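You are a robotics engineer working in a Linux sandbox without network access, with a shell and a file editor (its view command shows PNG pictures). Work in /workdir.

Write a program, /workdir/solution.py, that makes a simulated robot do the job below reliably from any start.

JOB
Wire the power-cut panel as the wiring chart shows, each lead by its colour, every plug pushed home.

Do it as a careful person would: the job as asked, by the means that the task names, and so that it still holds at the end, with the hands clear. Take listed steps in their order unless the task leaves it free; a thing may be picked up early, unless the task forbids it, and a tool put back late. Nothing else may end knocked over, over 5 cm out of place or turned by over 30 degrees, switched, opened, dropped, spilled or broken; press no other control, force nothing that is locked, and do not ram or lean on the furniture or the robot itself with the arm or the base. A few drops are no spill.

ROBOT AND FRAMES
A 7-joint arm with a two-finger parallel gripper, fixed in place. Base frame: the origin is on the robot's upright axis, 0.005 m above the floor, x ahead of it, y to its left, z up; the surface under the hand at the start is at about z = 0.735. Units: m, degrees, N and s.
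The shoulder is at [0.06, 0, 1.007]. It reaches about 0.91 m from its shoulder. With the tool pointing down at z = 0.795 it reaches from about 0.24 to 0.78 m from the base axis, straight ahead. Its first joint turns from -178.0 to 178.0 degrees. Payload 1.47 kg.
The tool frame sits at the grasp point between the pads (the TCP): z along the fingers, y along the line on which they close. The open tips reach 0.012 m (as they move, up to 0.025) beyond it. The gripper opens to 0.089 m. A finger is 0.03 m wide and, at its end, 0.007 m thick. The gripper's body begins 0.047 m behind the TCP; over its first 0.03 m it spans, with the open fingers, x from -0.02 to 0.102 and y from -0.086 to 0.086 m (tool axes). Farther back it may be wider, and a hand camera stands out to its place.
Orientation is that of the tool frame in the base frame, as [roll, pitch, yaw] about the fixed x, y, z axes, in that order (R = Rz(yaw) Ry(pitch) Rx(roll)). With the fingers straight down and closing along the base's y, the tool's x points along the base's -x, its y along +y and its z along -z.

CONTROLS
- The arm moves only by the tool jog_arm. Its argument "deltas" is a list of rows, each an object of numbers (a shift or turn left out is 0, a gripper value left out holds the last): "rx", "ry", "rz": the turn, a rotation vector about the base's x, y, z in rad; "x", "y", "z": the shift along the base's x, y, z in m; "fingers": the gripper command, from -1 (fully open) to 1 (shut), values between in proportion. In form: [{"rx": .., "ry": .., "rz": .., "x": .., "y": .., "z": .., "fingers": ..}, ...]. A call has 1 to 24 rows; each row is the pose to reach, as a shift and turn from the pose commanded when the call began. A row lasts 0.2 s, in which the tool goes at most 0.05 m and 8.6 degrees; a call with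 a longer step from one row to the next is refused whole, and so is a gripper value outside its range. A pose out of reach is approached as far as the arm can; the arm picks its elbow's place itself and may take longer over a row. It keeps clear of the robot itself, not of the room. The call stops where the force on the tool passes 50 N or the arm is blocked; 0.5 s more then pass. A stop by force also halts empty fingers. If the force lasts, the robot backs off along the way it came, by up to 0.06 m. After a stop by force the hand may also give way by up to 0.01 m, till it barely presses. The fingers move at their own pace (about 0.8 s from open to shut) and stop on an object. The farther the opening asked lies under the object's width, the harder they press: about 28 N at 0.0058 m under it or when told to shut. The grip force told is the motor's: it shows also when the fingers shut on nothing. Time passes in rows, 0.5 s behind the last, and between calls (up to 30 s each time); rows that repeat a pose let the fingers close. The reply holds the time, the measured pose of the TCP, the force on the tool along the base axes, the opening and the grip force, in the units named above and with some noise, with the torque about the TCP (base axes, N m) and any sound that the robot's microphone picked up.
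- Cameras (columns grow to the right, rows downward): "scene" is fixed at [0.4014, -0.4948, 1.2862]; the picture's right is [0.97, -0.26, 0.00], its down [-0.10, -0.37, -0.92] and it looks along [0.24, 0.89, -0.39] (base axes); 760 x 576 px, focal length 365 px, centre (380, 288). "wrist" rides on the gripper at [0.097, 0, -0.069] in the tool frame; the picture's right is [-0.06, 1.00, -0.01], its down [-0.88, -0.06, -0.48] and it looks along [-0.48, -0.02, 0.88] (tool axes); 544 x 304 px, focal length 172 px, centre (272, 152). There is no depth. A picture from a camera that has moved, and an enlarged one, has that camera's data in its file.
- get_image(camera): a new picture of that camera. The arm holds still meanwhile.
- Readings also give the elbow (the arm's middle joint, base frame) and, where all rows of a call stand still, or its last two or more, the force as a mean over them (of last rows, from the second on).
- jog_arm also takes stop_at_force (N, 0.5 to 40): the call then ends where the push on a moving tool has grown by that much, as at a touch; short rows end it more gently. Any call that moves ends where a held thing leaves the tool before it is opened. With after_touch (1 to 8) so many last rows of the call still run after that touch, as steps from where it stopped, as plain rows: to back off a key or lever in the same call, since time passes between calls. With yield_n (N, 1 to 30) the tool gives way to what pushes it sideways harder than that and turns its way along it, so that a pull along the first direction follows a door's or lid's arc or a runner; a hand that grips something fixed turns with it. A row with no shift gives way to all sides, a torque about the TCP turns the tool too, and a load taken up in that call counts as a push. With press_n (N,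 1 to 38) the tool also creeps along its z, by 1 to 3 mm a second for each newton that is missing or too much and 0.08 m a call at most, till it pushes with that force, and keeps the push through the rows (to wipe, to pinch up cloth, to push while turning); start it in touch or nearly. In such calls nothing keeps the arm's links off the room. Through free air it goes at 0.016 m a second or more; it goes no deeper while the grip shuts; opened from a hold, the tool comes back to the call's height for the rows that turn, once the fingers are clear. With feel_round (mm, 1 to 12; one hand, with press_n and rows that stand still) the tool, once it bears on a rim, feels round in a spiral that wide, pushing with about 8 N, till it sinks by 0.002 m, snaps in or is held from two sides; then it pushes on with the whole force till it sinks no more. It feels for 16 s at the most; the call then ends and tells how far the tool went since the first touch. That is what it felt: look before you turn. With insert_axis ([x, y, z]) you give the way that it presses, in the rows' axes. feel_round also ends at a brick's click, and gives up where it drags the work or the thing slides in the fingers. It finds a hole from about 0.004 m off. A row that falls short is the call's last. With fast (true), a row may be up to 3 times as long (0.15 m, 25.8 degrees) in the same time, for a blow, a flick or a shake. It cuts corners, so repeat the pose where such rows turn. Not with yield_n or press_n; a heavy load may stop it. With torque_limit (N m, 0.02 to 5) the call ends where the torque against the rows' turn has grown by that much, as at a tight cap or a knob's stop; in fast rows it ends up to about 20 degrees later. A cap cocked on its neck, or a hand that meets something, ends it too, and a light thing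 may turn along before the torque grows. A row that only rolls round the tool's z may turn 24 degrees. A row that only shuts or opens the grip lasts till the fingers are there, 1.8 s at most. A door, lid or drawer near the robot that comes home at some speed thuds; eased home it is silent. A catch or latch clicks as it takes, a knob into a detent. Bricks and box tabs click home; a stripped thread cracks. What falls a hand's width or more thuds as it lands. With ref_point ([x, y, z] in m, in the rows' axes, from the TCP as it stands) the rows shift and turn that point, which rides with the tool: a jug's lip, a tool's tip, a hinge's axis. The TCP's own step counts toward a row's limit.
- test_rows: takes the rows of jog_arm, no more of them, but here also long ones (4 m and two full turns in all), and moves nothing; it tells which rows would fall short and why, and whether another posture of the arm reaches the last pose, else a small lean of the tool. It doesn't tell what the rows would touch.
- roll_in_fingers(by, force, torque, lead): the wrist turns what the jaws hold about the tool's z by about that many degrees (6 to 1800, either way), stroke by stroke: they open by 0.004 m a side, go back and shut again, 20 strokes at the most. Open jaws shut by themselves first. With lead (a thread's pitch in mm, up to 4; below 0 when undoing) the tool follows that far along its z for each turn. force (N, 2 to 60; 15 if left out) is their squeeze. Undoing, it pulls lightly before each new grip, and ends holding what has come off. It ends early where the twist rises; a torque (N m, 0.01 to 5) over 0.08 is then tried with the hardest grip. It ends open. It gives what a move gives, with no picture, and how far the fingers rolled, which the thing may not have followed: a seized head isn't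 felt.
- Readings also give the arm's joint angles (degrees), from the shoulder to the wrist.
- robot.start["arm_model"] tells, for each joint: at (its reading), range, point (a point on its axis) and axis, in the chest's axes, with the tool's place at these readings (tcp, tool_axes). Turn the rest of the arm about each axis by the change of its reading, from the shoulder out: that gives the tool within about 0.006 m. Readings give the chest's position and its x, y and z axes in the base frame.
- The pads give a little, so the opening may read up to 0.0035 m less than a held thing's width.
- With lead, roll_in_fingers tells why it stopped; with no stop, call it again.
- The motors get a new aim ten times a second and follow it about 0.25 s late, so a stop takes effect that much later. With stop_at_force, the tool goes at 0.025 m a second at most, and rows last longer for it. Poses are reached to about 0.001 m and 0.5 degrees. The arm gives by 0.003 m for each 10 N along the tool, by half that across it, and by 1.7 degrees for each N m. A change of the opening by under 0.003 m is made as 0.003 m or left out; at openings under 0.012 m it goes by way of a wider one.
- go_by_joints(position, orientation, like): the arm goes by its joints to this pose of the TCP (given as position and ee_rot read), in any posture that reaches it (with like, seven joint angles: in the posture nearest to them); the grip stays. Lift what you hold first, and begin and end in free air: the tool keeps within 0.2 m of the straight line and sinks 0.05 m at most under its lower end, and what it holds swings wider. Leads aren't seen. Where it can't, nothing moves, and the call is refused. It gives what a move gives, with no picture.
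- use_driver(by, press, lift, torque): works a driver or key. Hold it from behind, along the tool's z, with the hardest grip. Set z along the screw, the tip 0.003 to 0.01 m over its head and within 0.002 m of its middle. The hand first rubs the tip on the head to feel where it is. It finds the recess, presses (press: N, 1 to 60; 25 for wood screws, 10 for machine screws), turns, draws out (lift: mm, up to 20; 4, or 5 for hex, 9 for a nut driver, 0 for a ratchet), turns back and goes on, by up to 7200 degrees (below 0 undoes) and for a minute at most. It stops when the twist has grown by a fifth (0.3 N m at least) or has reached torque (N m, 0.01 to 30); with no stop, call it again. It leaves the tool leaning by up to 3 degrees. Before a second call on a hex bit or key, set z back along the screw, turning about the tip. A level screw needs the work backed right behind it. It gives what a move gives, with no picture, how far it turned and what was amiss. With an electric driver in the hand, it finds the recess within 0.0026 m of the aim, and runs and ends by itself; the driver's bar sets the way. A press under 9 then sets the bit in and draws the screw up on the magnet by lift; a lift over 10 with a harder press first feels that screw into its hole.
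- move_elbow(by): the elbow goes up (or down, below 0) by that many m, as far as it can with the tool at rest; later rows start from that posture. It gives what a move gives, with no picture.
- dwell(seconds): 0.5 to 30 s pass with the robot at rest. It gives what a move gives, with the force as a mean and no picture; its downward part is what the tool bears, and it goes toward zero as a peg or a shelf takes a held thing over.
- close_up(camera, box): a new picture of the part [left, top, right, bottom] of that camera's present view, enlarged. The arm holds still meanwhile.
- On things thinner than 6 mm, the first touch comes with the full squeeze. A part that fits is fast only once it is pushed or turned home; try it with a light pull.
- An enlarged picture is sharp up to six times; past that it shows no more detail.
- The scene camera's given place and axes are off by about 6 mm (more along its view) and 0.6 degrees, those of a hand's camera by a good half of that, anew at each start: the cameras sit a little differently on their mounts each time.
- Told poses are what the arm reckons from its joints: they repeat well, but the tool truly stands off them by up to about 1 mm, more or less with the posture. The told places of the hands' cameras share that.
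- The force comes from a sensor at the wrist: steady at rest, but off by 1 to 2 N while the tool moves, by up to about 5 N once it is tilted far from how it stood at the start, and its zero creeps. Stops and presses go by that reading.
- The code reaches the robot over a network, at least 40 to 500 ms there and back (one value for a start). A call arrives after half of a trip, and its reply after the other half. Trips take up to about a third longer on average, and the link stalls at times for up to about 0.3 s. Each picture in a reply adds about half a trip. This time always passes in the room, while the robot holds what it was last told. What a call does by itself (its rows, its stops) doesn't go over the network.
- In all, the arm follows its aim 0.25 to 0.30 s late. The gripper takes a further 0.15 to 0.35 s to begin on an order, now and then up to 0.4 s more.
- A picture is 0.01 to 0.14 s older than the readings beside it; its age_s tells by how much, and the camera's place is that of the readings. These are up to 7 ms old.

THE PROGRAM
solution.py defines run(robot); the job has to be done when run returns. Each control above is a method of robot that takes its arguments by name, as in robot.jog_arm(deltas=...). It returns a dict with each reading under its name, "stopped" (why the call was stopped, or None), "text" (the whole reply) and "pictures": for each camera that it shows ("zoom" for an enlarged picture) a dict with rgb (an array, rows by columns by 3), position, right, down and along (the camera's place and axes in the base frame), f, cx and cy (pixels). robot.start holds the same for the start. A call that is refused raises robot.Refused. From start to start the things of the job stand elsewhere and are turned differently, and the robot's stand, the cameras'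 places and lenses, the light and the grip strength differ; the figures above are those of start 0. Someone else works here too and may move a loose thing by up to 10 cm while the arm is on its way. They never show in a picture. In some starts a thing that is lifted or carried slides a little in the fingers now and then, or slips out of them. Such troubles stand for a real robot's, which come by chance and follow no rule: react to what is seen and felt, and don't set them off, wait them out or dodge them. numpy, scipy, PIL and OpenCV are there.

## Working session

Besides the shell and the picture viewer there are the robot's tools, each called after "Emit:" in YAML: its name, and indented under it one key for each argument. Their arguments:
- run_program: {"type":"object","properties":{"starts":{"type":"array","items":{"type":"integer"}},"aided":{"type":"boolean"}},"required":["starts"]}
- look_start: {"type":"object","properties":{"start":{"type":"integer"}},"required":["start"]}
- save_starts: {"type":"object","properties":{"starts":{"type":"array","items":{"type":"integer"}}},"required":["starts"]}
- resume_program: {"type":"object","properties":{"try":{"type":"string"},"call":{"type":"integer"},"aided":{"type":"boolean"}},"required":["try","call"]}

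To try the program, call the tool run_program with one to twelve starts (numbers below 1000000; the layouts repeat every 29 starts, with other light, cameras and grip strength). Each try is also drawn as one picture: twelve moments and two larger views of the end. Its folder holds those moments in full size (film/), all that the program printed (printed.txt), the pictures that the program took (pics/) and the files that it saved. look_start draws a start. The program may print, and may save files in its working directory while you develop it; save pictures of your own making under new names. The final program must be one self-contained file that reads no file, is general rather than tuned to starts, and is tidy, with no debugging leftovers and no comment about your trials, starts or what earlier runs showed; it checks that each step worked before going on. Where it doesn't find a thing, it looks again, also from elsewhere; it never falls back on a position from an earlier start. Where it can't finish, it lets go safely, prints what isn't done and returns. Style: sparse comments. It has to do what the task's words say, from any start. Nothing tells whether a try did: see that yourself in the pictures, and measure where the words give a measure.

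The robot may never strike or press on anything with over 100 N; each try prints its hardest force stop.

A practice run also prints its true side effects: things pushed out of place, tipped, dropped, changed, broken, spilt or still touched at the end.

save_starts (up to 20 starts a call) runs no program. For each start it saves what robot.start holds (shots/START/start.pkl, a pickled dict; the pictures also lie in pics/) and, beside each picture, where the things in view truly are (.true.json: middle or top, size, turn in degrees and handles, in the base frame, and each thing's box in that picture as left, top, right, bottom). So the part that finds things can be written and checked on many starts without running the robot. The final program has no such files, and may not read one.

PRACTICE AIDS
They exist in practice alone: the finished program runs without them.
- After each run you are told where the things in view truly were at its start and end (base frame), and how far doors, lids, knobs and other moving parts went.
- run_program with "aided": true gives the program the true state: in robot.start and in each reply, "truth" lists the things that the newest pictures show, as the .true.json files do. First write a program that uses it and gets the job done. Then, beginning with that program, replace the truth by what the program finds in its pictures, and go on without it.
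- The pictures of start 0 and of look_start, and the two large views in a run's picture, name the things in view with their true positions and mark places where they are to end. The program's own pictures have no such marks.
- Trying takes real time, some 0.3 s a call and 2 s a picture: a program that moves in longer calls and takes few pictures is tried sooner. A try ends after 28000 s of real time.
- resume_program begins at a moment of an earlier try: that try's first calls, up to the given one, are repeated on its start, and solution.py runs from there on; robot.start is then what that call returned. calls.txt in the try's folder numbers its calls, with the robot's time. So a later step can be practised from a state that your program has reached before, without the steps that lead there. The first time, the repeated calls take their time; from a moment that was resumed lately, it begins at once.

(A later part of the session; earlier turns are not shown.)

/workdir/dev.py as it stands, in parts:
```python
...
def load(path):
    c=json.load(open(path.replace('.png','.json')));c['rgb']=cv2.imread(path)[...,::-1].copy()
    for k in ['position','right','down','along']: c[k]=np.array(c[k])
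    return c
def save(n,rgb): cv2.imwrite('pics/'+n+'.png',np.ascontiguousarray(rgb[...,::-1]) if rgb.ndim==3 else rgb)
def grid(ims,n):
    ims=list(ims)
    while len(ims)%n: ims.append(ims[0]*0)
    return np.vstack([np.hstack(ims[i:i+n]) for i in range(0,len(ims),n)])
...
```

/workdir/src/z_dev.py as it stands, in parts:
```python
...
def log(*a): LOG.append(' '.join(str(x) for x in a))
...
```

```bash
cd /workdir && cat > lg.sh <<'E'
#!/bin/bash
# brief log
grep -v '^    push' runs/$1/log.txt | sed -e 's/{.*}//' -e 's/np.float64//g' -e 's/array//g' -e 's/; the commanded pose[a-z ]*//' -e 's/the force on the tool changed by as much as was asked/touch/' | grep -v '^wire\|gaps\|^table' | sed -E 's/^(--- survey [0-9]+ t=[0-9]+).*/\1/' | cut -c1-170
E
chmod +x lg.sh; ./lg.sh 015_start3; grep gaps runs/015_start3/log.txt | tail -8
```

```text
--- survey 0 t=51
      ! stopped in row 16: touch[] [ 289.4 -165.1   26.7] [-0.2 -0.5  0.6]
choose black12(373,-77,-31;0.80) battery 12 V 
  take [368.9 -74.6  28.1] [-33.   8.   0.] True off [-0.6 -0.5  0.3] o 12.2 [-0.3 -0.1  0.2]
  held True (([-2. ,  0.2, -0.1]), (90, 90, [0.806, 0.818])) o 12.2
--- survey 1 t=108
choose yellow15(-9,-105,180;0.80) terminal LAN 
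  take [  -1.4 -104.7   28.1] [177.8   8.    0. ] True off [-0.  0. -0.] o 14.8 [ 0.  -0.3  0.1]
  held True (([-0.7, -1.6,  0.2]), (90, 90, [0.805, 0.818])) o 15.2
--- survey 2 t=156
choose red12(97,-114,173;0.64) terminal POWER 
  place (([446. , -81. ,  25.5]), ((0.0), 0, 0.0, 0.013))
  take [ 366.  -123.    25.5] [0. 0. 0.] True off [ 0.3 -0.1  0.3] o 3.0 [-0.  -0.8  0.1]
move_clear red12(99,-114,173;0.68) True
--- survey 3 t=193
choose red12(180,-114,180;0.81) terminal POWER 
  take [ 187.1 -114.    30.8] [180.   8.   0.] True off [-0.1 -0.4  1. ] o 13.3 [-0.3 -0.8 -0.3]
--- survey 4 t=224
choose red12(693,-146,5;0.84) battery 9 V 
  place (([ 626.5, -127.8,   28.4]), ((-12.0), 14, 0.0, 0.013))
  take [ 646.5 -146.8   28.4] [-12.  14.   0.] True off [-0.1  0.3  0.6] o 2.3 [-0.1 -0.4 -0. ]
move_clear red12(693,-147,5;0.88) True
--- survey 5 t=257
choose black12(144,-95,167;0.70) router POWER 
  place (([ 103.5, -127.7,   29.6]), ((-39.0), 28, 0.0, 0.013))
  take [ 110.9 -108.9   29.6] [-24.  28.   0.] True off [0.5 0.2 0.2] o 3.0 [-0.2 -0.4 -0. ]
move_clear yellow15(283,-96,20;0.83) True
--- survey 6 t=290
choose white17(539,-19,171;0.90) battery USB 
  place (([504.6, -94.5,  26. ]), ((210.0), 0, 0, 0.018000000000000002))
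  take [484.6 -85.8  26. ] [210.   0.   0.] True off [0.4 0.1 0.5] o 12.2 [-0.2 -0.4  0.1]
move_clear green12(482,-87,210;0.81) True
--- survey 7 t=322
choose white17(539,-18,171;0.89) battery USB 
  place (([512.6, -94.5,  26. ]), ((209.25), 0, 0, 0.018000000000000002))
  take [502.6 -95.5  26. ] [209.2   0.    0. ] True off [-0.   0.3 -0.2] o 12.2 [-0.2 -0.4 -0.1]
move_clear green12(500,-97,209;0.82) True
--- survey 8 t=353
choose white17(540,-17,169;0.90) battery USB 
  place (([ 665.9, -137.5,   28.4]), ((-24.0), 14, 0.0, 0.013))
  take [655.9 -43.7  28.4] [-24.  14.   0.] True off [-0.2 -0.5 -0.4] o 2.7 [-0.5 -0.4 -0.3]
move_clear white17(541,-18,170;0.88) True
--- survey 9 t=394
choose white17(575,-65,129;0.88) battery USB 
  take [578.4 -71.8  30.8] [130.5   8.    0. ] True off [-0.2  0.5 -0.1] o 17.9 [-0.3 -0.4 -0.1]
  held True (([-2.1,  1.5,  5. ]), (91, 90, [0.807, 0.819])) o 17.9
--- survey 10 t=496
choose white12(679,-127,31;0.83) phone POWER 
  place (([ 632.9, -167.6,   28.4]), ((45.0), 14, 0.0, 0.013))
  take [ 622.1 -160.8   28.4] [30. 14.  0.] True off [ 0.3  0.2 -0.1] o 2.7 [-0.3 -0.8 -0.3]
move_clear white12(680,-127,29;0.84) True
--- survey 11 t=529
choose white12(685,-125,46;0.82) phone POWER 
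  place (([ 683.9, -122.1,   26. ]), ((44.25), 0, 0, 0.018000000000000002))
  take [ 683.9 -128.1   26. ] [44.2  0.   0. ] True off [-0.1  0.4  0.6] o 12.2 [-0.2 -0.9 -0.5]
move_clear white12(686,-126,44;0.80) True
--- survey 12 t=561
choose white12(687,-120,45;0.84) phone POWER 
  take [ 682.5 -125.    30.8] [45.  8.  0.] True off [0.5 0.5 0.8] o 12.2 [-0.6 -0.8 -0.6]
  held True (([-1.6,  1.1,  0.5]), (90, 90, [0.803, 0.815])) o 12.2
--- survey 13 t=606
choose blue15(679,-170,19;0.87) phone LAN 
  take [ 671.4 -173.3   29.2] [18.8 14.   0. ] True off [-0.1  0.1 -0.3] o 15.2 [-0.4 -0.8 -0.5]
  held True (([-1.3,  1.7,  0.5]), (90, 90, [0.804, 0.817])) o 14.8
--- survey 14 t=656
choose white17(426,-121,146;0.93) battery USB 
  take [ 432.3 -125.    28.1] [146.2   8.    0. ] True off [ 0.5 -0.1  0.1] o 16.7 [-0.8 -0.9 -0.4]
  held True (([-1.5, -0.1, -0.3]), (90, 90, [0.805, 0.815])) o 17.1
--- survey 15 t=702
choose green12(493,-108,230;0.71) battery LIGHT 
  place (([503.5, -91. ,  25.5]), ((33.0), 0, 0.0, 0.013))
  take [517.  -81.   25.5] [48.  0.  0.] True off [ 0.2 -0.3  0.6] o 6.5 [-0.4 -1.1 -0.4]
move_clear green12(494,-109,230;0.77) True
      ! stopped in row 2: the force on the tool passed its limit at 60 N (the readings are from after the stop); the c [] [502.7 -85.5 128.9] [  0.1  10.  -15.1]
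--- survey 16 t=733
choose green12(474,-112,218;0.80) battery LIGHT 
  place (([ 487.2, -102.2,   26. ]), ((216.75), 0, 0, 0.018000000000000002))
  take [ 477.2 -111.    26. ] [216.8   0.    0. ] True off [0.1 0.  0.7] o 12.2 [-0.1 -1.   0. ]
move_clear green12(475,-113,217;0.88) True
--- survey 17 t=768
choose green12(483,-103,217;0.82) battery LIGHT 
  take [489.1 -99.5  30.8] [216.8   8.    0. ] True off [0.4 0.7 0.8] o 12.2 [-0.6 -1.  -0.1]
  held True None o 12.2
--- survey 18 t=817
choose red12(174,-118,180;0.74) terminal POWER 
  take [ 181.3 -118.    30.8] [180.   8.   0.] True off [-0.3  0.   0.2] o 12.2 [-0.5 -1.1  0.2]
  held True (([-1.3, -1.6,  0.2]), (90, 92, [0.802, 0.816])) o 12.2
--- survey 19 t=865
choose red12(472,-57,32;0.86) battery 9 V 
  place (([422. , -91. ,  25.5]), ((30.0), 0, 0.0, 0.013))
      ! stopped in row 12: touch[] [442.8 -75.5  26.3] [-0.5 -1.   0.1]
  take [442.  -76.   25.5] [30.  0.  0.] True off [0.8 0.5 0.7] o 6.5 [-0.6 -1.  -0.2]
move_clear red12(473,-57,32;0.89) True
--- survey 20 t=896
choose red12(451,-65,60;0.85) battery 9 V 
  place (([ 423. , -102.7,   25.5]), ((54.0), 0, 0.0, 0.013))
  take [433.  -96.   25.5] [54.  0.  0.] True off [0.3 0.3 0.5] o 6.1 [-0.6 -1.2 -0.5]
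move_clear red12(452,-65,59;0.89) True
--- survey 21 t=927
choose red12(446,-72,65;0.84) battery 9 V 
  take [442.3 -82.   32.6] [63.8 20.   0. ] True off [ 0.  -0.7  0.2] o 12.2 [-0.5 -1.2 -0.3]
  held True (([-1.8,  0.6,  0.1]), (90, 90, [0.801, 0.814])) o 12.2
--- survey 22 t=974
choose black12(137,-94,162;0.67) router POWER 
  place (([174.1, -65.8,  26. ]), ((37.5), 0, 0, 0.020999999999999998))
      ! stopped in row 12: touch[] [234.3 -98.7  32.6] [-0.3 -0.9  2.1]
  take [234.1 -99.3  26. ] [37.5  0.   0. ] False off [0.2 0.7 6.6] o 22.0 [-0.3 -0.9  2.1]
move_clear yellow15(236,-98,38;0.81) False
--- survey 23 t=998
choose black12(136,-92,157;0.61) router POWER 
  take [146.4 -95.2  30.8] [157.5   8.    0. ] True off [0.7 0.5 0.1] o 12.5 [-0.6 -1.3  0. ]
  held True (([-1.4, -1.6,  1. ]), (90, 87, [0.802, 0.818])) o 12.2
--- survey 24 t=1046
choose yellow15(237,-100,38;0.85) router WAN 
  place (([ 130. , -107. ,   25.5]), ((36.0), 0, 0.0, 0.013))
  take [ 190.  -135.    25.5] [36.  0.  0.] True off [-0.1 -0.2 -0.6] o 3.4 [-0.4 -1.2  0. ]
move_clear yellow15(238,-100,38;0.91) True
--- survey 25 t=1080
choose yellow15(180,-76,50;0.83) router WAN 
  take [177.  -80.4  30.8] [51.  8.  0.] True off [-0.1  0.2 -0.4] o 14.8 [-0.8 -1.1 -0.2]
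  held True (([-1.1,  1.4, -0.1]), (90, 89, [0.803, 0.817])) o 15.2
--- survey 26 t=1125
choose blue15(98,-178,178;0.83) router LAN 2 
  take [ 103.3 -178.4   30.8] [176.2   8.    0. ] True off [0.5 0.2 0.6] o 15.2 [-0.7 -1.3 -0.4]
  held True (([-0.6, -0.3, -0. ]), (90, 90, [0.803, 0.816])) o 15.2
--- survey 27 t=1175
    gaps terminal_POWER=-0.5 battery_12_V=-0.3 terminal_LAN=-0.5 phone_LAN=-2.2 battery_USB=None phone_POWER=-0.3 battery_LIGHT=-1.5
    gaps terminal_POWER=-0.5 battery_12_V=-0.3 terminal_LAN=-0.5 phone_LAN=-2.5 battery_USB=None phone_POWER=0.3 battery_LIGHT=-1.8
    gaps terminal_POWER=-0.5 battery_9_V=-0.5 battery_12_V=0.8 terminal_LAN=-0.5 phone_LAN=-2.5 battery_USB=None phone_POWER=-0.5 battery_LIGHT=-1.8
    gaps terminal_POWER=0.0 battery_9_V=0.0 battery_12_V=-0.5 terminal_LAN=0.0 phone_LAN=-1.3 battery_USB=None phone_POWER=0.0 battery_LIGHT=-0.8
    gaps terminal_POWER=0.3 battery_9_V=0.5 router_POWER=None battery_12_V=-1.8 terminal_LAN=0.3 phone_LAN=-1.5 battery_USB=None phone_POWER=0.3 battery_LIGHT=-1.0
    gaps terminal_POWER=0.5 battery_9_V=0.5 router_POWER=None battery_12_V=-1.0 terminal_LAN=0.5 phone_LAN=-1.5 battery_USB=None phone_POWER=1.0 battery_LIGHT=-0.3
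    gaps terminal_POWER=1.3 battery_9_V=0.8 router_POWER=None battery_12_V=-1.0 terminal_LAN=0.8 router_WAN=0.5 phone_LAN=-1.8 battery_USB=None phone_POWER=1.0 battery_LIGHT=-0.5
    gaps terminal_POWER=1.0 battery_9_V=0.8 router_POWER=None battery_12_V=-0.8 terminal_LAN=0.8 router_WAN=0.3 router_LAN_2=0.3 phone_LAN=-1.5 battery_USB=None phone_POWER=1.0 battery_LIGHT=-0.5
```

View /workdir/runs/015_start3/maps0.png

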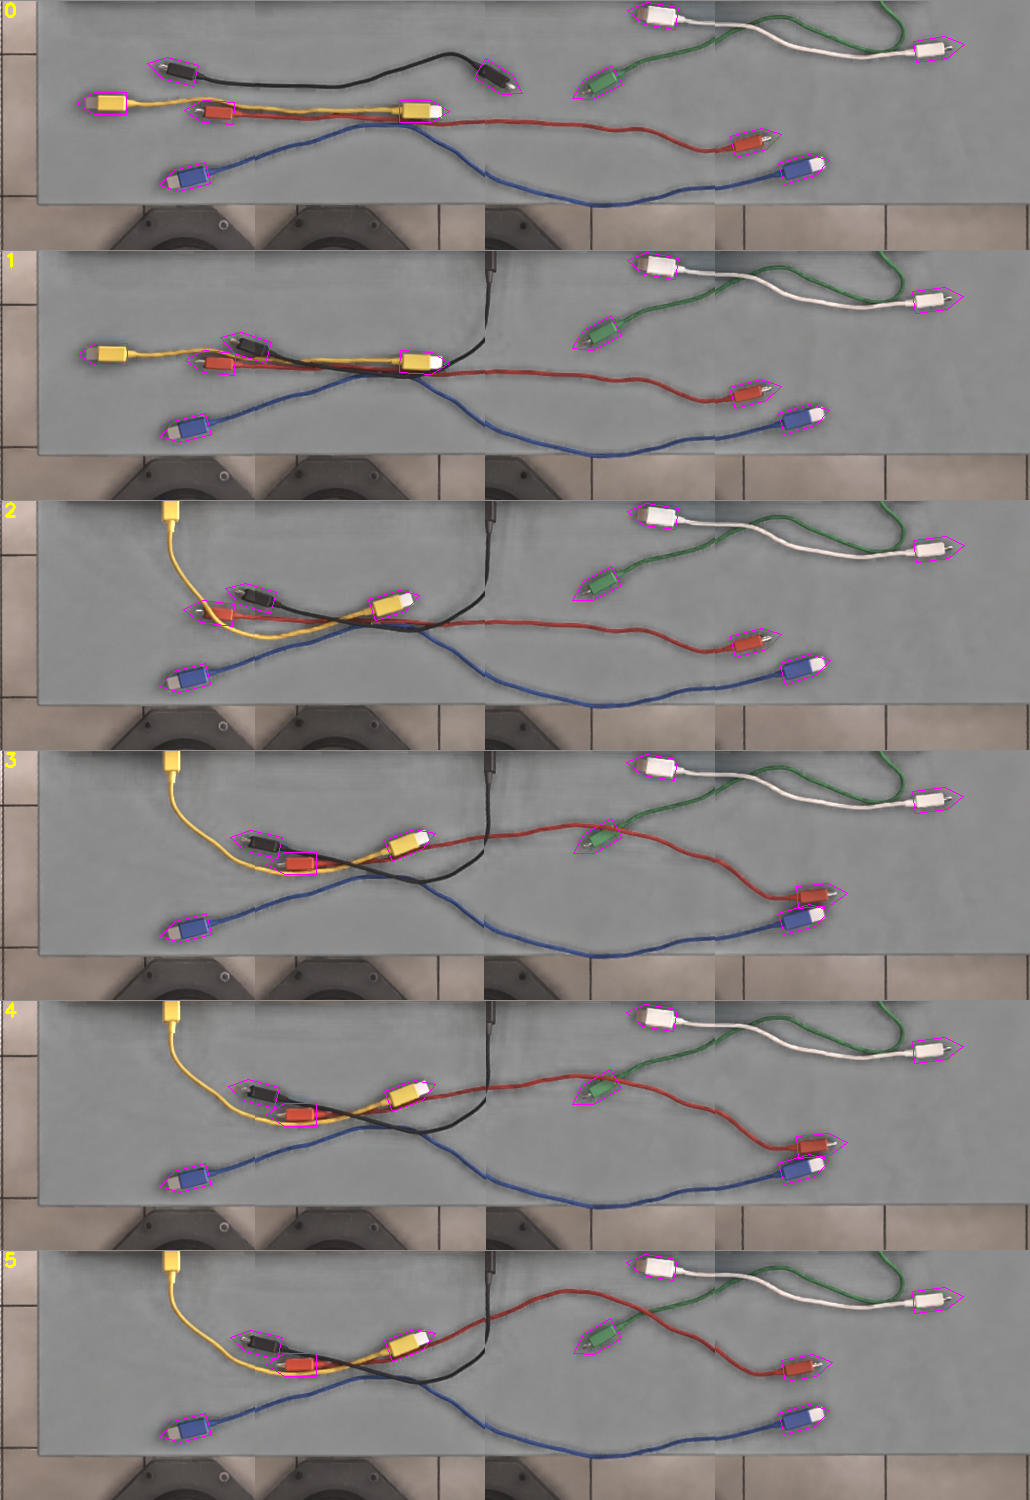

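```bash
cd /workdir && cat > mp.py <<'E'
import sys,cv2,numpy as np
# usage: mp.py run x0 x1 n n n
r=sys.argv[1];x0,x1=int(sys.argv[2])+120,int(sys.argv[3])+120
ims=[]
for n in map(int,sys.argv[4:]):
    im=cv2.imread(f'runs/{r}/maps{n//6}.png');h=250
    im=im[(n%6)*h:(n%6+1)*h,x0:x1].copy();cv2.putText(im,str(n),(4,240),0,0.6,(0,255,255),2);ims.append(im)
k=max(1,min(len(ims),1100//(x1-x0)))
while len(ims)%k: ims.append(ims[0]*0)
cv2.imwrite('pics/m1.png',np.vstack([np.hstack(ims[i:i+k]) for i in range(0,len(ims),k)]))
E
python mp.py 015_start3 350 700 6 8 9 10 15 16; grep -n ' 7[0-3][0-9]\.' runs/015_start3/calls.txt | tr '\n' ';'
```

```text
438:438 700.1 s jog_arm;439:439 700.1 s close_up;440:440 702.2 s jog_arm;441:441 702.3 s close_up;442:442 706.3 s jog_arm;443:443 706.4 s close_up;444:444 708.7 s jog_arm;445:445 710.0 s jog_arm;446:446 713.0 s jog_arm;447:447 715.5 s jog_arm;448:448 716.7 s jog_arm;449:449 718.0 s jog_arm;450:450 719.8 s jog_arm;451:451 721.9 s jog_arm;452:452 723.1 s jog_arm;453:453 724.5 s jog_arm;454:454 725.5 s jog_arm;455:455 725.8 s close_up;456:456 728.3 s jog_arm;457:457 728.4 s close_up;458:458 730.5 s jog_arm;459:459 730.5 s close_up;460:460 732.8 s jog_arm;461:461 732.9 s close_up;462:462 737.0 s jog_arm;463:463 737.0 s close_up;
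```

View /workdir/pics/m1.png

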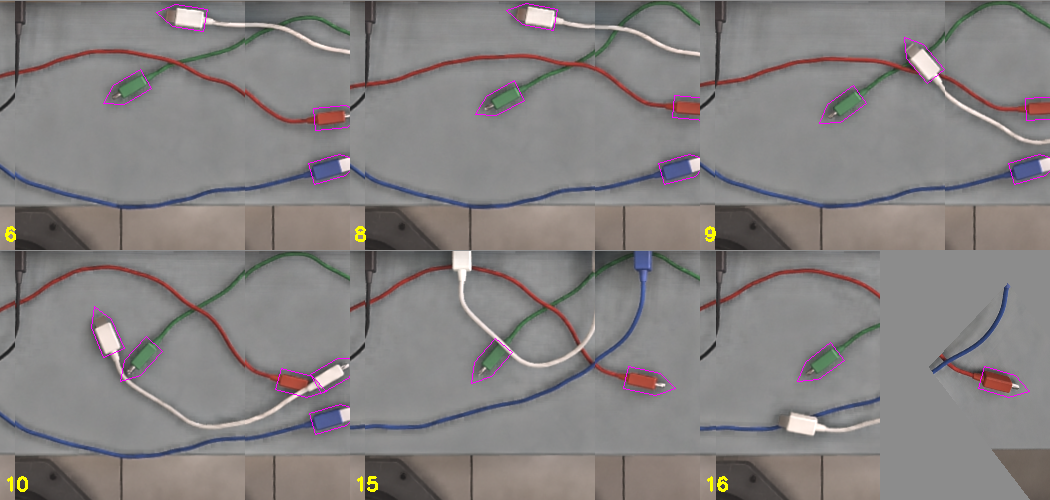

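```bash
cd /workdir && ls runs/015_start3/pics | grep -E '^(44|45)' ; ls runs/015_start3/pics | tail -3; ls runs/015_start3/film; python - <<'E'
import pickle,dev
d=pickle.load(open('runs/015_start3/data.pkl','rb'))
s=d['surveys'][16]
dev.save('m1',dev.grid([v['rgb'] for v in s['views'][:2]],2))
E
```

```text
452_zoom.json
452_zoom.png
454_zoom.json
454_zoom.png
456_zoom.json
456_zoom.png
458_zoom.json
458_zoom.png
800_zoom.png
802_zoom.json
802_zoom.png
00_0s.png
01_40s.png
02_91s.png
03_131s.png
04_186s.png
05_267s.png
06_412s.png
07_566s.png
08_698s.png
09_819s.png
10_1009s.png
11_1175s.png
```

View /workdir/pics/m1.png

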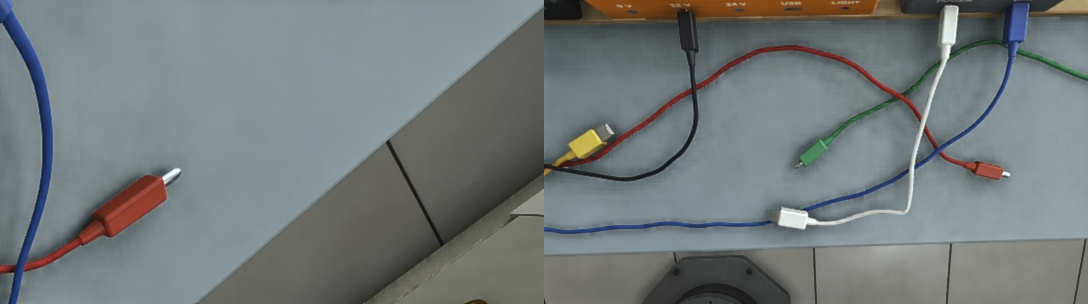

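```bash
cd /workdir && ./lg.sh 015_start6 | sed -n '/survey 7 /,/survey 19 /p' ; python mp.py 015_start6 -100 440 0 7 8 9 10 12 13 14 15 16 17 18
```

```text
--- survey 7 t=510
choose red12(100,-111,173;0.68) terminal POWER 
  place (([ 146. , -164.2,   25.5]), ((174.0), 0, 0.0, 0.013))
  take [ 136.  -115.    25.5] [174.   0.   0.] True off [ 0.4 -0.1  0.1] o 5.9 [-0.   0.3  0.2]
move_clear red12(100,-111,173;0.74) True
--- survey 8 t=552
choose black12(151,-83,154;0.80) router POWER 
  take [155.5 -85.   28.1] [154.5   8.    0. ] True off [-0.4  0.   0.4] o 12.1 [0.1 0.2 0.4]
  held True (([-0.4, -2. ,  2. ]), (90, 83, [0.804, 0.822])) o 12.1
--- survey 9 t=904
choose yellow15(236,-124,34;0.66) router WAN 
  place (([ 204.7, -121.6,   26. ]), ((32.25), 0, 0, 0.020999999999999998))
      ! stopped in row 12: touch[] [ 234.9 -124.5   29. ] [ 0.3 -0.5  1.5]
  take [ 234.7 -125.1   26. ] [32.2  0.   0. ] False off [0.2 0.6 3. ] o 22.0 [ 0.3 -0.5  1.5]
move_clear yellow15(237,-124,32;0.76) False
--- survey 10 t=936
choose black12(254,-101,113;0.83) router POWER 
  place (([411.1, -83. ,  29.6]), ((108.0), 28, 0.0, 0.013))
  take [381.1 -87.5  29.6] [108.  28.   0.] True off [-0.4  0.6  0.1] o 2.9 [0.6 1.1 0.4]
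      ! stopped in row 4: touch[] [398.6 -80.9  53.4] [-2.4  2.8 -2.2]
move_clear black12(254,-101,114;0.83) True
--- survey 11 t=977
choose black12(237,-92,124;0.76) router POWER 
  place (([264.7, -85.6,  26. ]), ((-54.0), 0, 0, 0.018000000000000002))
  take [234.7 -89.8  26. ] [-54.   0.   0.] True off [-0.5 -0.   0.8] o 12.1 [0.2 0.1 0.3]
move_clear black12(237,-92,126;0.68) True
--- survey 12 t=1022
choose yellow15(238,-126,29;0.76) router WAN 
  take [ 232.7 -128.5   30.8] [28.5  8.   0. ] True off [0.2 0.1 0.2] o 15.2 [0.2 0.  1. ]
  held True (([0.7, 0.6, 1.6]), (89, 85, [0.801, 0.818])) o 15.2
--- survey 13 t=1092
choose black12(263,-89,118;0.71) router POWER 
  take [265.6 -94.5  28.1] [119.2   8.    0. ] True off [-0.3 -0.1  0.1] o 12.1 [0.2 0.1 0.7]
  held True (([-0.2, -0.3,  0.9]), (90, 88, [0.804, 0.818])) o 12.1
--- survey 14 t=1148
choose blue15(199,-183,188;0.80) router LAN 2 
  take [ 205.3 -182.1   28.1] [186.   8.   0.] True off [-0.4  0.4 -1. ] o 14.7 [ 0.2 -0.4  1.2]
  held True (([0.1, 0.3, 0.3]), (90, 91, [0.806, 0.82])) o 15.2
--- survey 15 t=1213
choose red12(103,-135,196;0.78) terminal POWER 
  take [ 107.9 -133.4   30.8] [195.   8.   0.] True off [0.  0.4 0.9] o 12.8 [ 0.  -0.2  1.7]
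--- survey 16 t=1261
choose red12(507,-122,8;0.64) battery 9 V 
      ! stopped in row 12: touch[] [ 502.1 -122.8   32.8] [-0.1 -0.3  0.3]
  take [ 501.7 -123.    30.8] [9. 8. 0.] True off [0.4 0.3 2.3] o 12.1 [-0.  -0.5  0.3]
  held True (([ 0.4, -1.3,  0.5]), (-76, 90, [0.8, 0.812])) o 12.1
--- survey 17 t=1319
choose red12(19,-56,112;0.83) terminal POWER 
  place (([-15.9, -85.1,  29.1]), ((112.5), 0, -14, 0.018000000000000002))
  take [ 14.1 -60.8  29.1] [112.5   0.  -14. ] False off [  8.  -41.5 105.6] o 19.1 [-0.3 -0.1  0.3]
move_clear red12(19,-56,112;0.83) False
--- survey 18 t=1347
choose red12(19,-56,113;0.84) terminal POWER 
  place (([-15.8, -85. ,  29.1]), ((111.75), 0, -14, 0.018000000000000002))
  take [ 14.2 -60.8  29.1] [111.8   0.  -14. ] False off [  7.3 -42.2 106.6] o 17.2 [-0.1 -0.   0.3]
move_clear red12(19,-56,112;0.83) False
--- survey 19 t=1376
```

View /workdir/pics/m1.png

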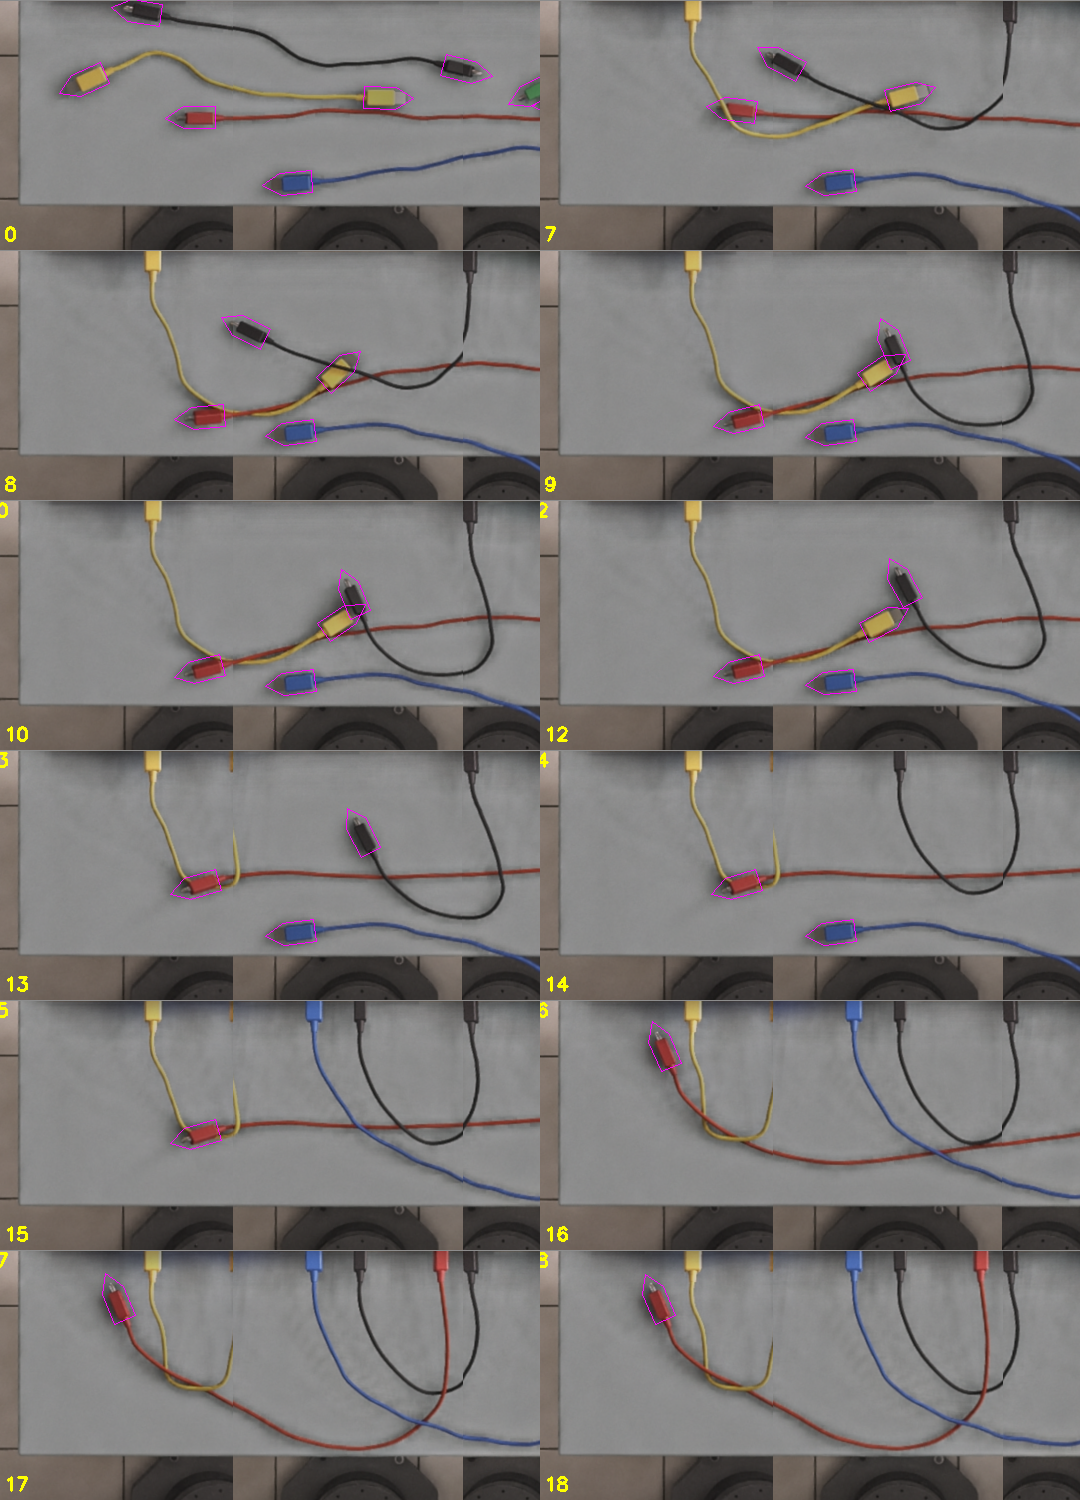

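```bash
cd /workdir && sed -n '/survey 8 /,/survey 9 /p' runs/015_start6/log.txt | grep push | head -30; echo; sed -n '/survey 12 /,/survey 13 /p' runs/015_start6/log.txt | grep push | head -20; echo;  sed -n '/survey 9 /,/survey 10 /p' runs/015_start3/log.txt | grep push | head -20; grep -o 'elbow [0-9.]*' runs/015_start6/log.txt | tr '\n' ' '; grep '^table' runs/015_start*/log.txt; grep -n ' 12[2-4][0-9]\.' runs/015_start6/calls.txt | tr '\n' ';'
```

```text
    push [0. 4. 1.] [ 0.5 -2.3  1.9] False [89.8  7.9  0. ] o 12.1
    push [-0.2  5.1  0.7] [ 0.6 -4.3  2.3] False [89.8  7.8  0. ] o 12.1
    push [-0.2  5.7  0.8] [ 0.4 -8.9  4.2] False [89.9  7.6  0. ] o 12.1
    push [0.1 6.6 0.9] [  1.1 -13.2   6.2] False [89.9  7.4 -0.1] o 12.1
    push [0.1 7.2 1. ] [  0.6 -17.1   6.5] False [90.   7.  -0.1] o 12.1
    push [-0.1  7.4  1.1] [  1.2 -20.8   6.8] False [89.9  6.7 -0.1] o 12.1
    push [0.  7.6 1.3] [  0.8 -24.9   7.8] False [90.   6.3 -0.1] o 12.1
    push [0.  8.4 1.4] [  0.2 -27.1   7.6] False [90.   6.1 -0.1] o 12.1
    push [0.1 8.6 1.5] [  1.  -31.7   8.6] False [90.1  5.7 -0.1] o 12.1
    push [0.1 8.8 1.6] [  0.5 -35.5   8.7] False [90.1  5.3 -0.1] o 12.1
    push [0.1 9.6 1.3] [  1.  -37.    6.7] False [90.1  4.9 -0.2] o 12.1
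    push [ 0.2 11.6  0.7] [  0.2 -36.8   4.5] False [90.1  4.8 -0.2] o 12.1
    push [ 0.1 13.1  0.5] [  0.5 -37.    4.9] False [90.2  4.7 -0.2] o 12.1
    push [ 0.1 13.6  0.3] [  0.7 -38.6   6.7] False [90.1  4.5 -0.2] o 12.1
    push [ 0.1 13.7  0.4] [ -0.  -40.6   9. ] False [90.1  4.4 -0.2] o 12.1
    push [0.6 4.8 2.7] [-0.1  0.  -0.6] False [90.1  7.8 -0. ] o 12.1
    push [0.2 6.6 1.7] [-0.5 -2.4 -1.3] False [90.1  7.5 -0. ] o 12.1
    push [0.4 7.6 1.8] [-0.6 -5.3 -0.3] False [90.2  7.4 -0. ] o 12.1
    push [0.4 8.  1.9] [  0.2 -11.2   2.3] False [90.2  7.  -0.1] o 12.1
    push [0.  9.  1.6] [  1.  -15.    3.9] False [90.1  6.9 -0.1] o 12.1
    push [0.1 9.4 1.7] [  0.5 -19.1   4.9] False [90.2  6.5 -0.1] o 12.1
    push [0.3 9.9 2. ] [  0.1 -23.1   7.1] False [90.2  6.3 -0.1] o 12.1
    push [ 0.2 10.   2.1] [  0.4 -25.5   7. ] False [90.3  6.  -0.1] o 12.1
    push [ 0.2 10.4  2.2] [  0.4 -31.5   8.2] False [90.3  5.5 -0.2] o 12.1
    push [ 0.4 10.7  2.1] [  0.9 -34.4   8.4] False [90.3  5.2 -0.2] o 12.1
    push [ 0.2 11.8  2. ] [  0.3 -35.9   7.3] False [90.4  5.  -0.2] o 12.1
    push [ 0.3 12.6  1.8] [  0.7 -37.6   6.1] False [90.4  4.6 -0.2] o 12.1
    push [ 0.1 13.4  1.4] [  0.9 -37.7   6.1] False [90.4  4.4 -0.2] o 12.1
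    push [ 0.1 13.8  1.3] [  0.2 -39.6   8.2] False [90.3  4.2 -0.2] o 12.1
    push [-0.  13.8  1.4] [  0.5 -40.5   9.7] False [90.2  4.  -0.3] o 12.1

    push [-0.1  3.5  0.7] [-0.  -2.7  1.4] False [89.8  8.1  0.1] o 15.2
    push [-0.2  5.9  0.5] [ 0.4 -5.2  2.3] False [90.   7.7 -0.1] o 15.2
    push [-0.3  6.5  0.5] [ 1.1 -8.5  3.9] False [90.   7.6 -0.2] o 15.2
    push [-0.3  6.7  0.8] [  1.1 -12.6   4.8] False [90.1  7.3 -0.3] o 14.7
    push [-0.3  6.9  0.8] [  2.4 -17.    6.9] False [90.1  7.1 -0.3] o 14.7
    push [-0.5  8.1  0.6] [  1.8 -18.7   5.4] False [90.1  6.9 -0.3] o 15.2
    push [-0.5  8.2  0.6] [  2.2 -24.8   6.6] False [90.2  6.7 -0.3] o 15.2
    push [-0.5  8.5  0.6] [  1.8 -27.9   6.5] False [90.2  6.3 -0.4] o 15.2
    push [-0.4  8.6  0.6] [  2.6 -30.8   6.9] False [90.2  6.  -0.5] o 15.2
    push [-0.4  9.   0.5] [  2.5 -34.    7.2] False [90.3  5.6 -0.5] o 15.2
    push [-0.3 14.9 -0.7] [ -0.1 -24.8  -0.6] True [90.3  5.7 -0.3] o 15.2
    push [-0.2 14.2 -1.7] [ 0.2 -2.3 -1.3] False [89.9  7.7 -0. ] o 14.7

    push [ 1.  -0.4 -1.1] [ -1.6 -11.9   3.7] False [89.7  7.3  0.2] o 17.9
    push [ 1.  -0.4 -1. ] [ -2.2 -15.7   4.4] False [89.7  7.   0.3] o 17.9
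    push [ 0.6 -0.4  1.5] [ -1.4 -10.1   3.3] False [89.8  7.4  0.2] o 17.5
    push [ 0.9 -0.1  1.1] [ -2.4 -15.7   4.4] False [89.7  7.   0.3] o 17.5
    push [ 0.7  1.3 -3.8] [ 0.  -5.6 -0.3] False [90.2  7.4 -0.1] o 17.1
    push [ 0.7  2.2 -3.6] [ -1.5 -10.9   2. ] False [90.2  7.1 -0. ] o 17.1
    push [ 0.7  2.6 -3.5] [ -2.6 -15.8   3.7] False [90.2  6.8  0. ] o 17.1
    push [ 3.2 -0.   0.1] [ -1.8 -12.1   3.2] False [89.7  7.1  0.4] o 17.1
    push [3.2 0.2 0.2] [ -2.2 -15.9   3.6] False [89.7  6.8  0.5] o 17.1
    push [-1.6 -0.2 -0.4] [ -1.6 -10.4   2.8] False [90.1  7.5 -0. ] o 17.1
    push [-1.2  0.  -0.8] [ -2.3 -15.5   4.1] False [90.   7.1  0.1] o 17.1
    push [ 3.3 -0.1 -1.6] [ -1.8 -10.1   2.9] False [89.6  6.9  0.4] o 17.1
    push [ 3.3 -0.  -1.7] [ -2.4 -14.4   4.5] False [89.6  6.7  0.4] o 17.1
    push [-1.7 -0.1 -2.3] [ -1.  -10.1   2.8] False [90.3  7.5  0.5] o 17.1
    push [-1.6  0.  -2.3] [ -2.2 -15.6   4.6] False [90.3  7.   0.3] o 17.1
    push [ 0.9 -0.2  3.3] [ -1.3 -10.1   2.7] False [90.1  7.4  0.2] o 17.1
    push [1.1 0.  3. ] [ -2.4 -15.8   4.1] False [90.   7.   0.2] o 17.1
    push [ 1.1  1.5 -4.2] [-1.4 -8.   2.9] False [90.3  7.5  0.1] o 17.1
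    push [ 1.   2.1 -4. ] [ -2.6 -12.6   4.6] False [90.2  7.2  0.2] o 17.1
    push [ 0.8  2.7 -3.8] [ -3.5 -17.    6.2] False [90.2  7.   0.3] o 17.1
elbow 1.30 elbow 1.28 elbow 1.28 elbow 1.30 elbow 1.29 elbow 1.29 elbow 1.29 elbow 1.30 elbow 1.30 elbow 1.30 elbow 1.30 elbow 1.30 elbow 1.29 elbow 1.30 elbow 1.27 elbow 1.20 elbow 1.05 elbow 1.05 elbow 1.05 elbow 1.06 elbow 1.06 elbow 1.06 elbow 1.05 elbow 1.05 elbow 1.06 elbow 1.06 elbow 1.06 elbow 1.05 elbow 1.05 elbow 1.06 elbow 1.05 runs/015_start2/log.txt:table [298.  535.7 735.7] [-1.1 -2.4 -2.7  3.5  3.7  0.5] shoulder [ 245.4 -532.4  271.2]
runs/015_start3/log.txt:table [418.2 497.8 748.7] [-0.5 -2.  -1.6 -0.6 -0.8 -6.8] shoulder [ 186.7 -584.2  258.5]
runs/015_start4/log.txt:table [117.9 622.  736.6] [-0.7 -2.4 -0.2 -1.  -0.5 -1.6] shoulder [ 310.7 -541.9  270.3]
runs/015_start5/log.txt:table [328.7 565.9 744.7] [-2.  -1.6  0.1 -1.6 -0.2 -0.9] shoulder [ 266.8 -567.   262.2]
runs/015_start6/log.txt:table [342.3 542.2 748.1] [-2.1  0.6 -4.8 -1.   1.2 -9.6] shoulder [ 312.4 -525.4  258.7]
runs/015_start7/log.txt:table [126.5 672.9 733.1] [-0.2  0.3  4.5 -6.2 -2.8  4.5] shoulder [ 306.7 -602.6  273.8]
runs/015_start8/log.txt:table [127.9 679.  731.5] [-1.7 -3.2 -0.3 -4.8  9.7  0.7] shoulder [ 310.7 -607.4  275.5]
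runs/015_start9/log.txt:table [172.  688.8 747.8] [ 0.3  0.5 -5.4 -3.2 -1.8  0.5] shoulder [ 320.4 -619.9  259.3]
616:616 1223.1 s jog_arm;617:617 1224.8 s jog_arm;618:618 1228.3 s jog_arm;619:619 1230.9 s jog_arm;620:620 1233.0 s jog_arm;621:621 1237.1 s jog_arm;622:622 1239.5 s jog_arm;623:623 1240.8 s jog_arm;624:624 1242.0 s jog_arm;625:625 1244.5 s jog_arm;626:626 1246.3 s jog_arm;627:627 1248.6 s jog_arm;
```

```bash
cd /workdir && ./lg.sh 015_start9 | sed -n '/survey 1 /,/survey 4 /p;/survey 15 /,/survey 23 /p' ; python mp.py 015_start9 0 360 14 15 16 17 18 19 20 21 22
```

```text
--- survey 1 t=105
choose white12(732,-27,39;0.87) phone POWER 
  place (([ 714.6, -117.2,   29.6]), ((42.0), 28, 0.0, 0.013))
  take [694.6 -56.7  29.6] [42. 28.  0.] True off [ 0.2 -0.3  0.1] o 2.8 [ 0.1 -0.   0.3]
move_clear white12(731,-27,38;0.87) True
--- survey 2 t=138
choose white12(757,-90,33;0.84) phone POWER 
  take [751.  -93.8  28.1] [34.5  8.   0. ] True off [-0.4 -0.8  0.2] o 12.0 [ 0.4  0.  -0.1]
  held True (([ 0.2, -1.3,  1.9]), (90, 82, [0.803, 0.822])) o 12.0
--- survey 3 t=199
choose white12(594,-100,88;0.57) phone POWER 
  take [ 592.3 -106.6   30.8] [87.8  8.   0. ] True off [ 0.1 -0.1 -0.1] o 12.0 [0.3 0.3 0. ]
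  held True (([0.6, 0.4, 3.4]), (91, 92, [0.805, 0.819])) o 12.0
--- survey 4 t=241
--- survey 15 t=720
choose blue15(93,-159,190;0.58) router LAN 2 
  place (([ 150. , -104.7,   25.5]), ((6.0), 0, 0.0, 0.013))
  take [ 140.  -151.    25.5] [6. 0. 0.] True off [-0.2  0.2 -0.1] o 3.2 [ 0.3 -0.2  0.5]
move_clear blue15(93,-158,191;0.69) True
--- survey 16 t=754
choose blue15(103,-109,180;0.80) router LAN 2 
  take [ 108.3 -109.    30.8] [180.   8.   0.] True off [-0.5 -0.4  0.2] o 14.7 [0.3 0.  0.4]
--- survey 17 t=791
choose blue15(216,-77,32;0.86) router LAN 2 
  take [211.1 -80.6  30.8] [32.2  8.   0. ] True off [-0.1  0.6  0.3] o 13.1 [ 0.4 -0.3  0.5]
--- survey 18 t=817
choose blue15(216,-76,34;0.85) router LAN 2 
  place (([ 185. , -153. ,   25.5]), ((108.0), 0, 0.0, 0.013))
      ! stopped in row 12: touch[] [ 174.8 -124.7   25.3] [ 0.1 -0.2  0.3]
  take [ 175.  -125.    25.5] [108.   0.   0.] True off [-0.1  0.3 -0.2] o 3.2 [ 0.4 -0.2  0.3]
move_clear blue15(216,-76,34;0.82) True
--- survey 19 t=848
choose blue15(188,-75,76;0.54) router LAN 2 
  take [187.  -81.6  30.8] [73.5  8.   0. ] True off [-0.5  0.5  1.3] o 16.8 [-0.9  0.9  2.5]
--- survey 20 t=873
choose blue15(193,-75,68;0.62) router LAN 2 
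  take [190.7 -80.3  30.8] [66.8  8.   0. ] False off [ -0.5 -33.6  99.5] o 22.8 [ 0.2 -0.2  0.4]
--- survey 21 t=893
choose blue15(193,-75,68;0.64) router LAN 2 
  place (([ 212.1, -106.8,   26. ]), ((66.75), 0, 0, 0.020999999999999998))
  take [192.1 -77.5  26. ] [66.8  0.   0. ] False off [  0.2 -37.3 104.2] o 19.6 [ 0.5 -0.2  0.5]
move_clear blue15(193,-75,67;0.61) False
--- survey 22 t=913
choose blue15(193,-75,66;0.63) router LAN 2 
  take [190.9 -80.4  30.8] [68.2  8.   0. ] False off [  0.5 -32.2  99.3] o 22.8 [ 0.4 -0.2  0.3]
--- survey 23 t=933
```

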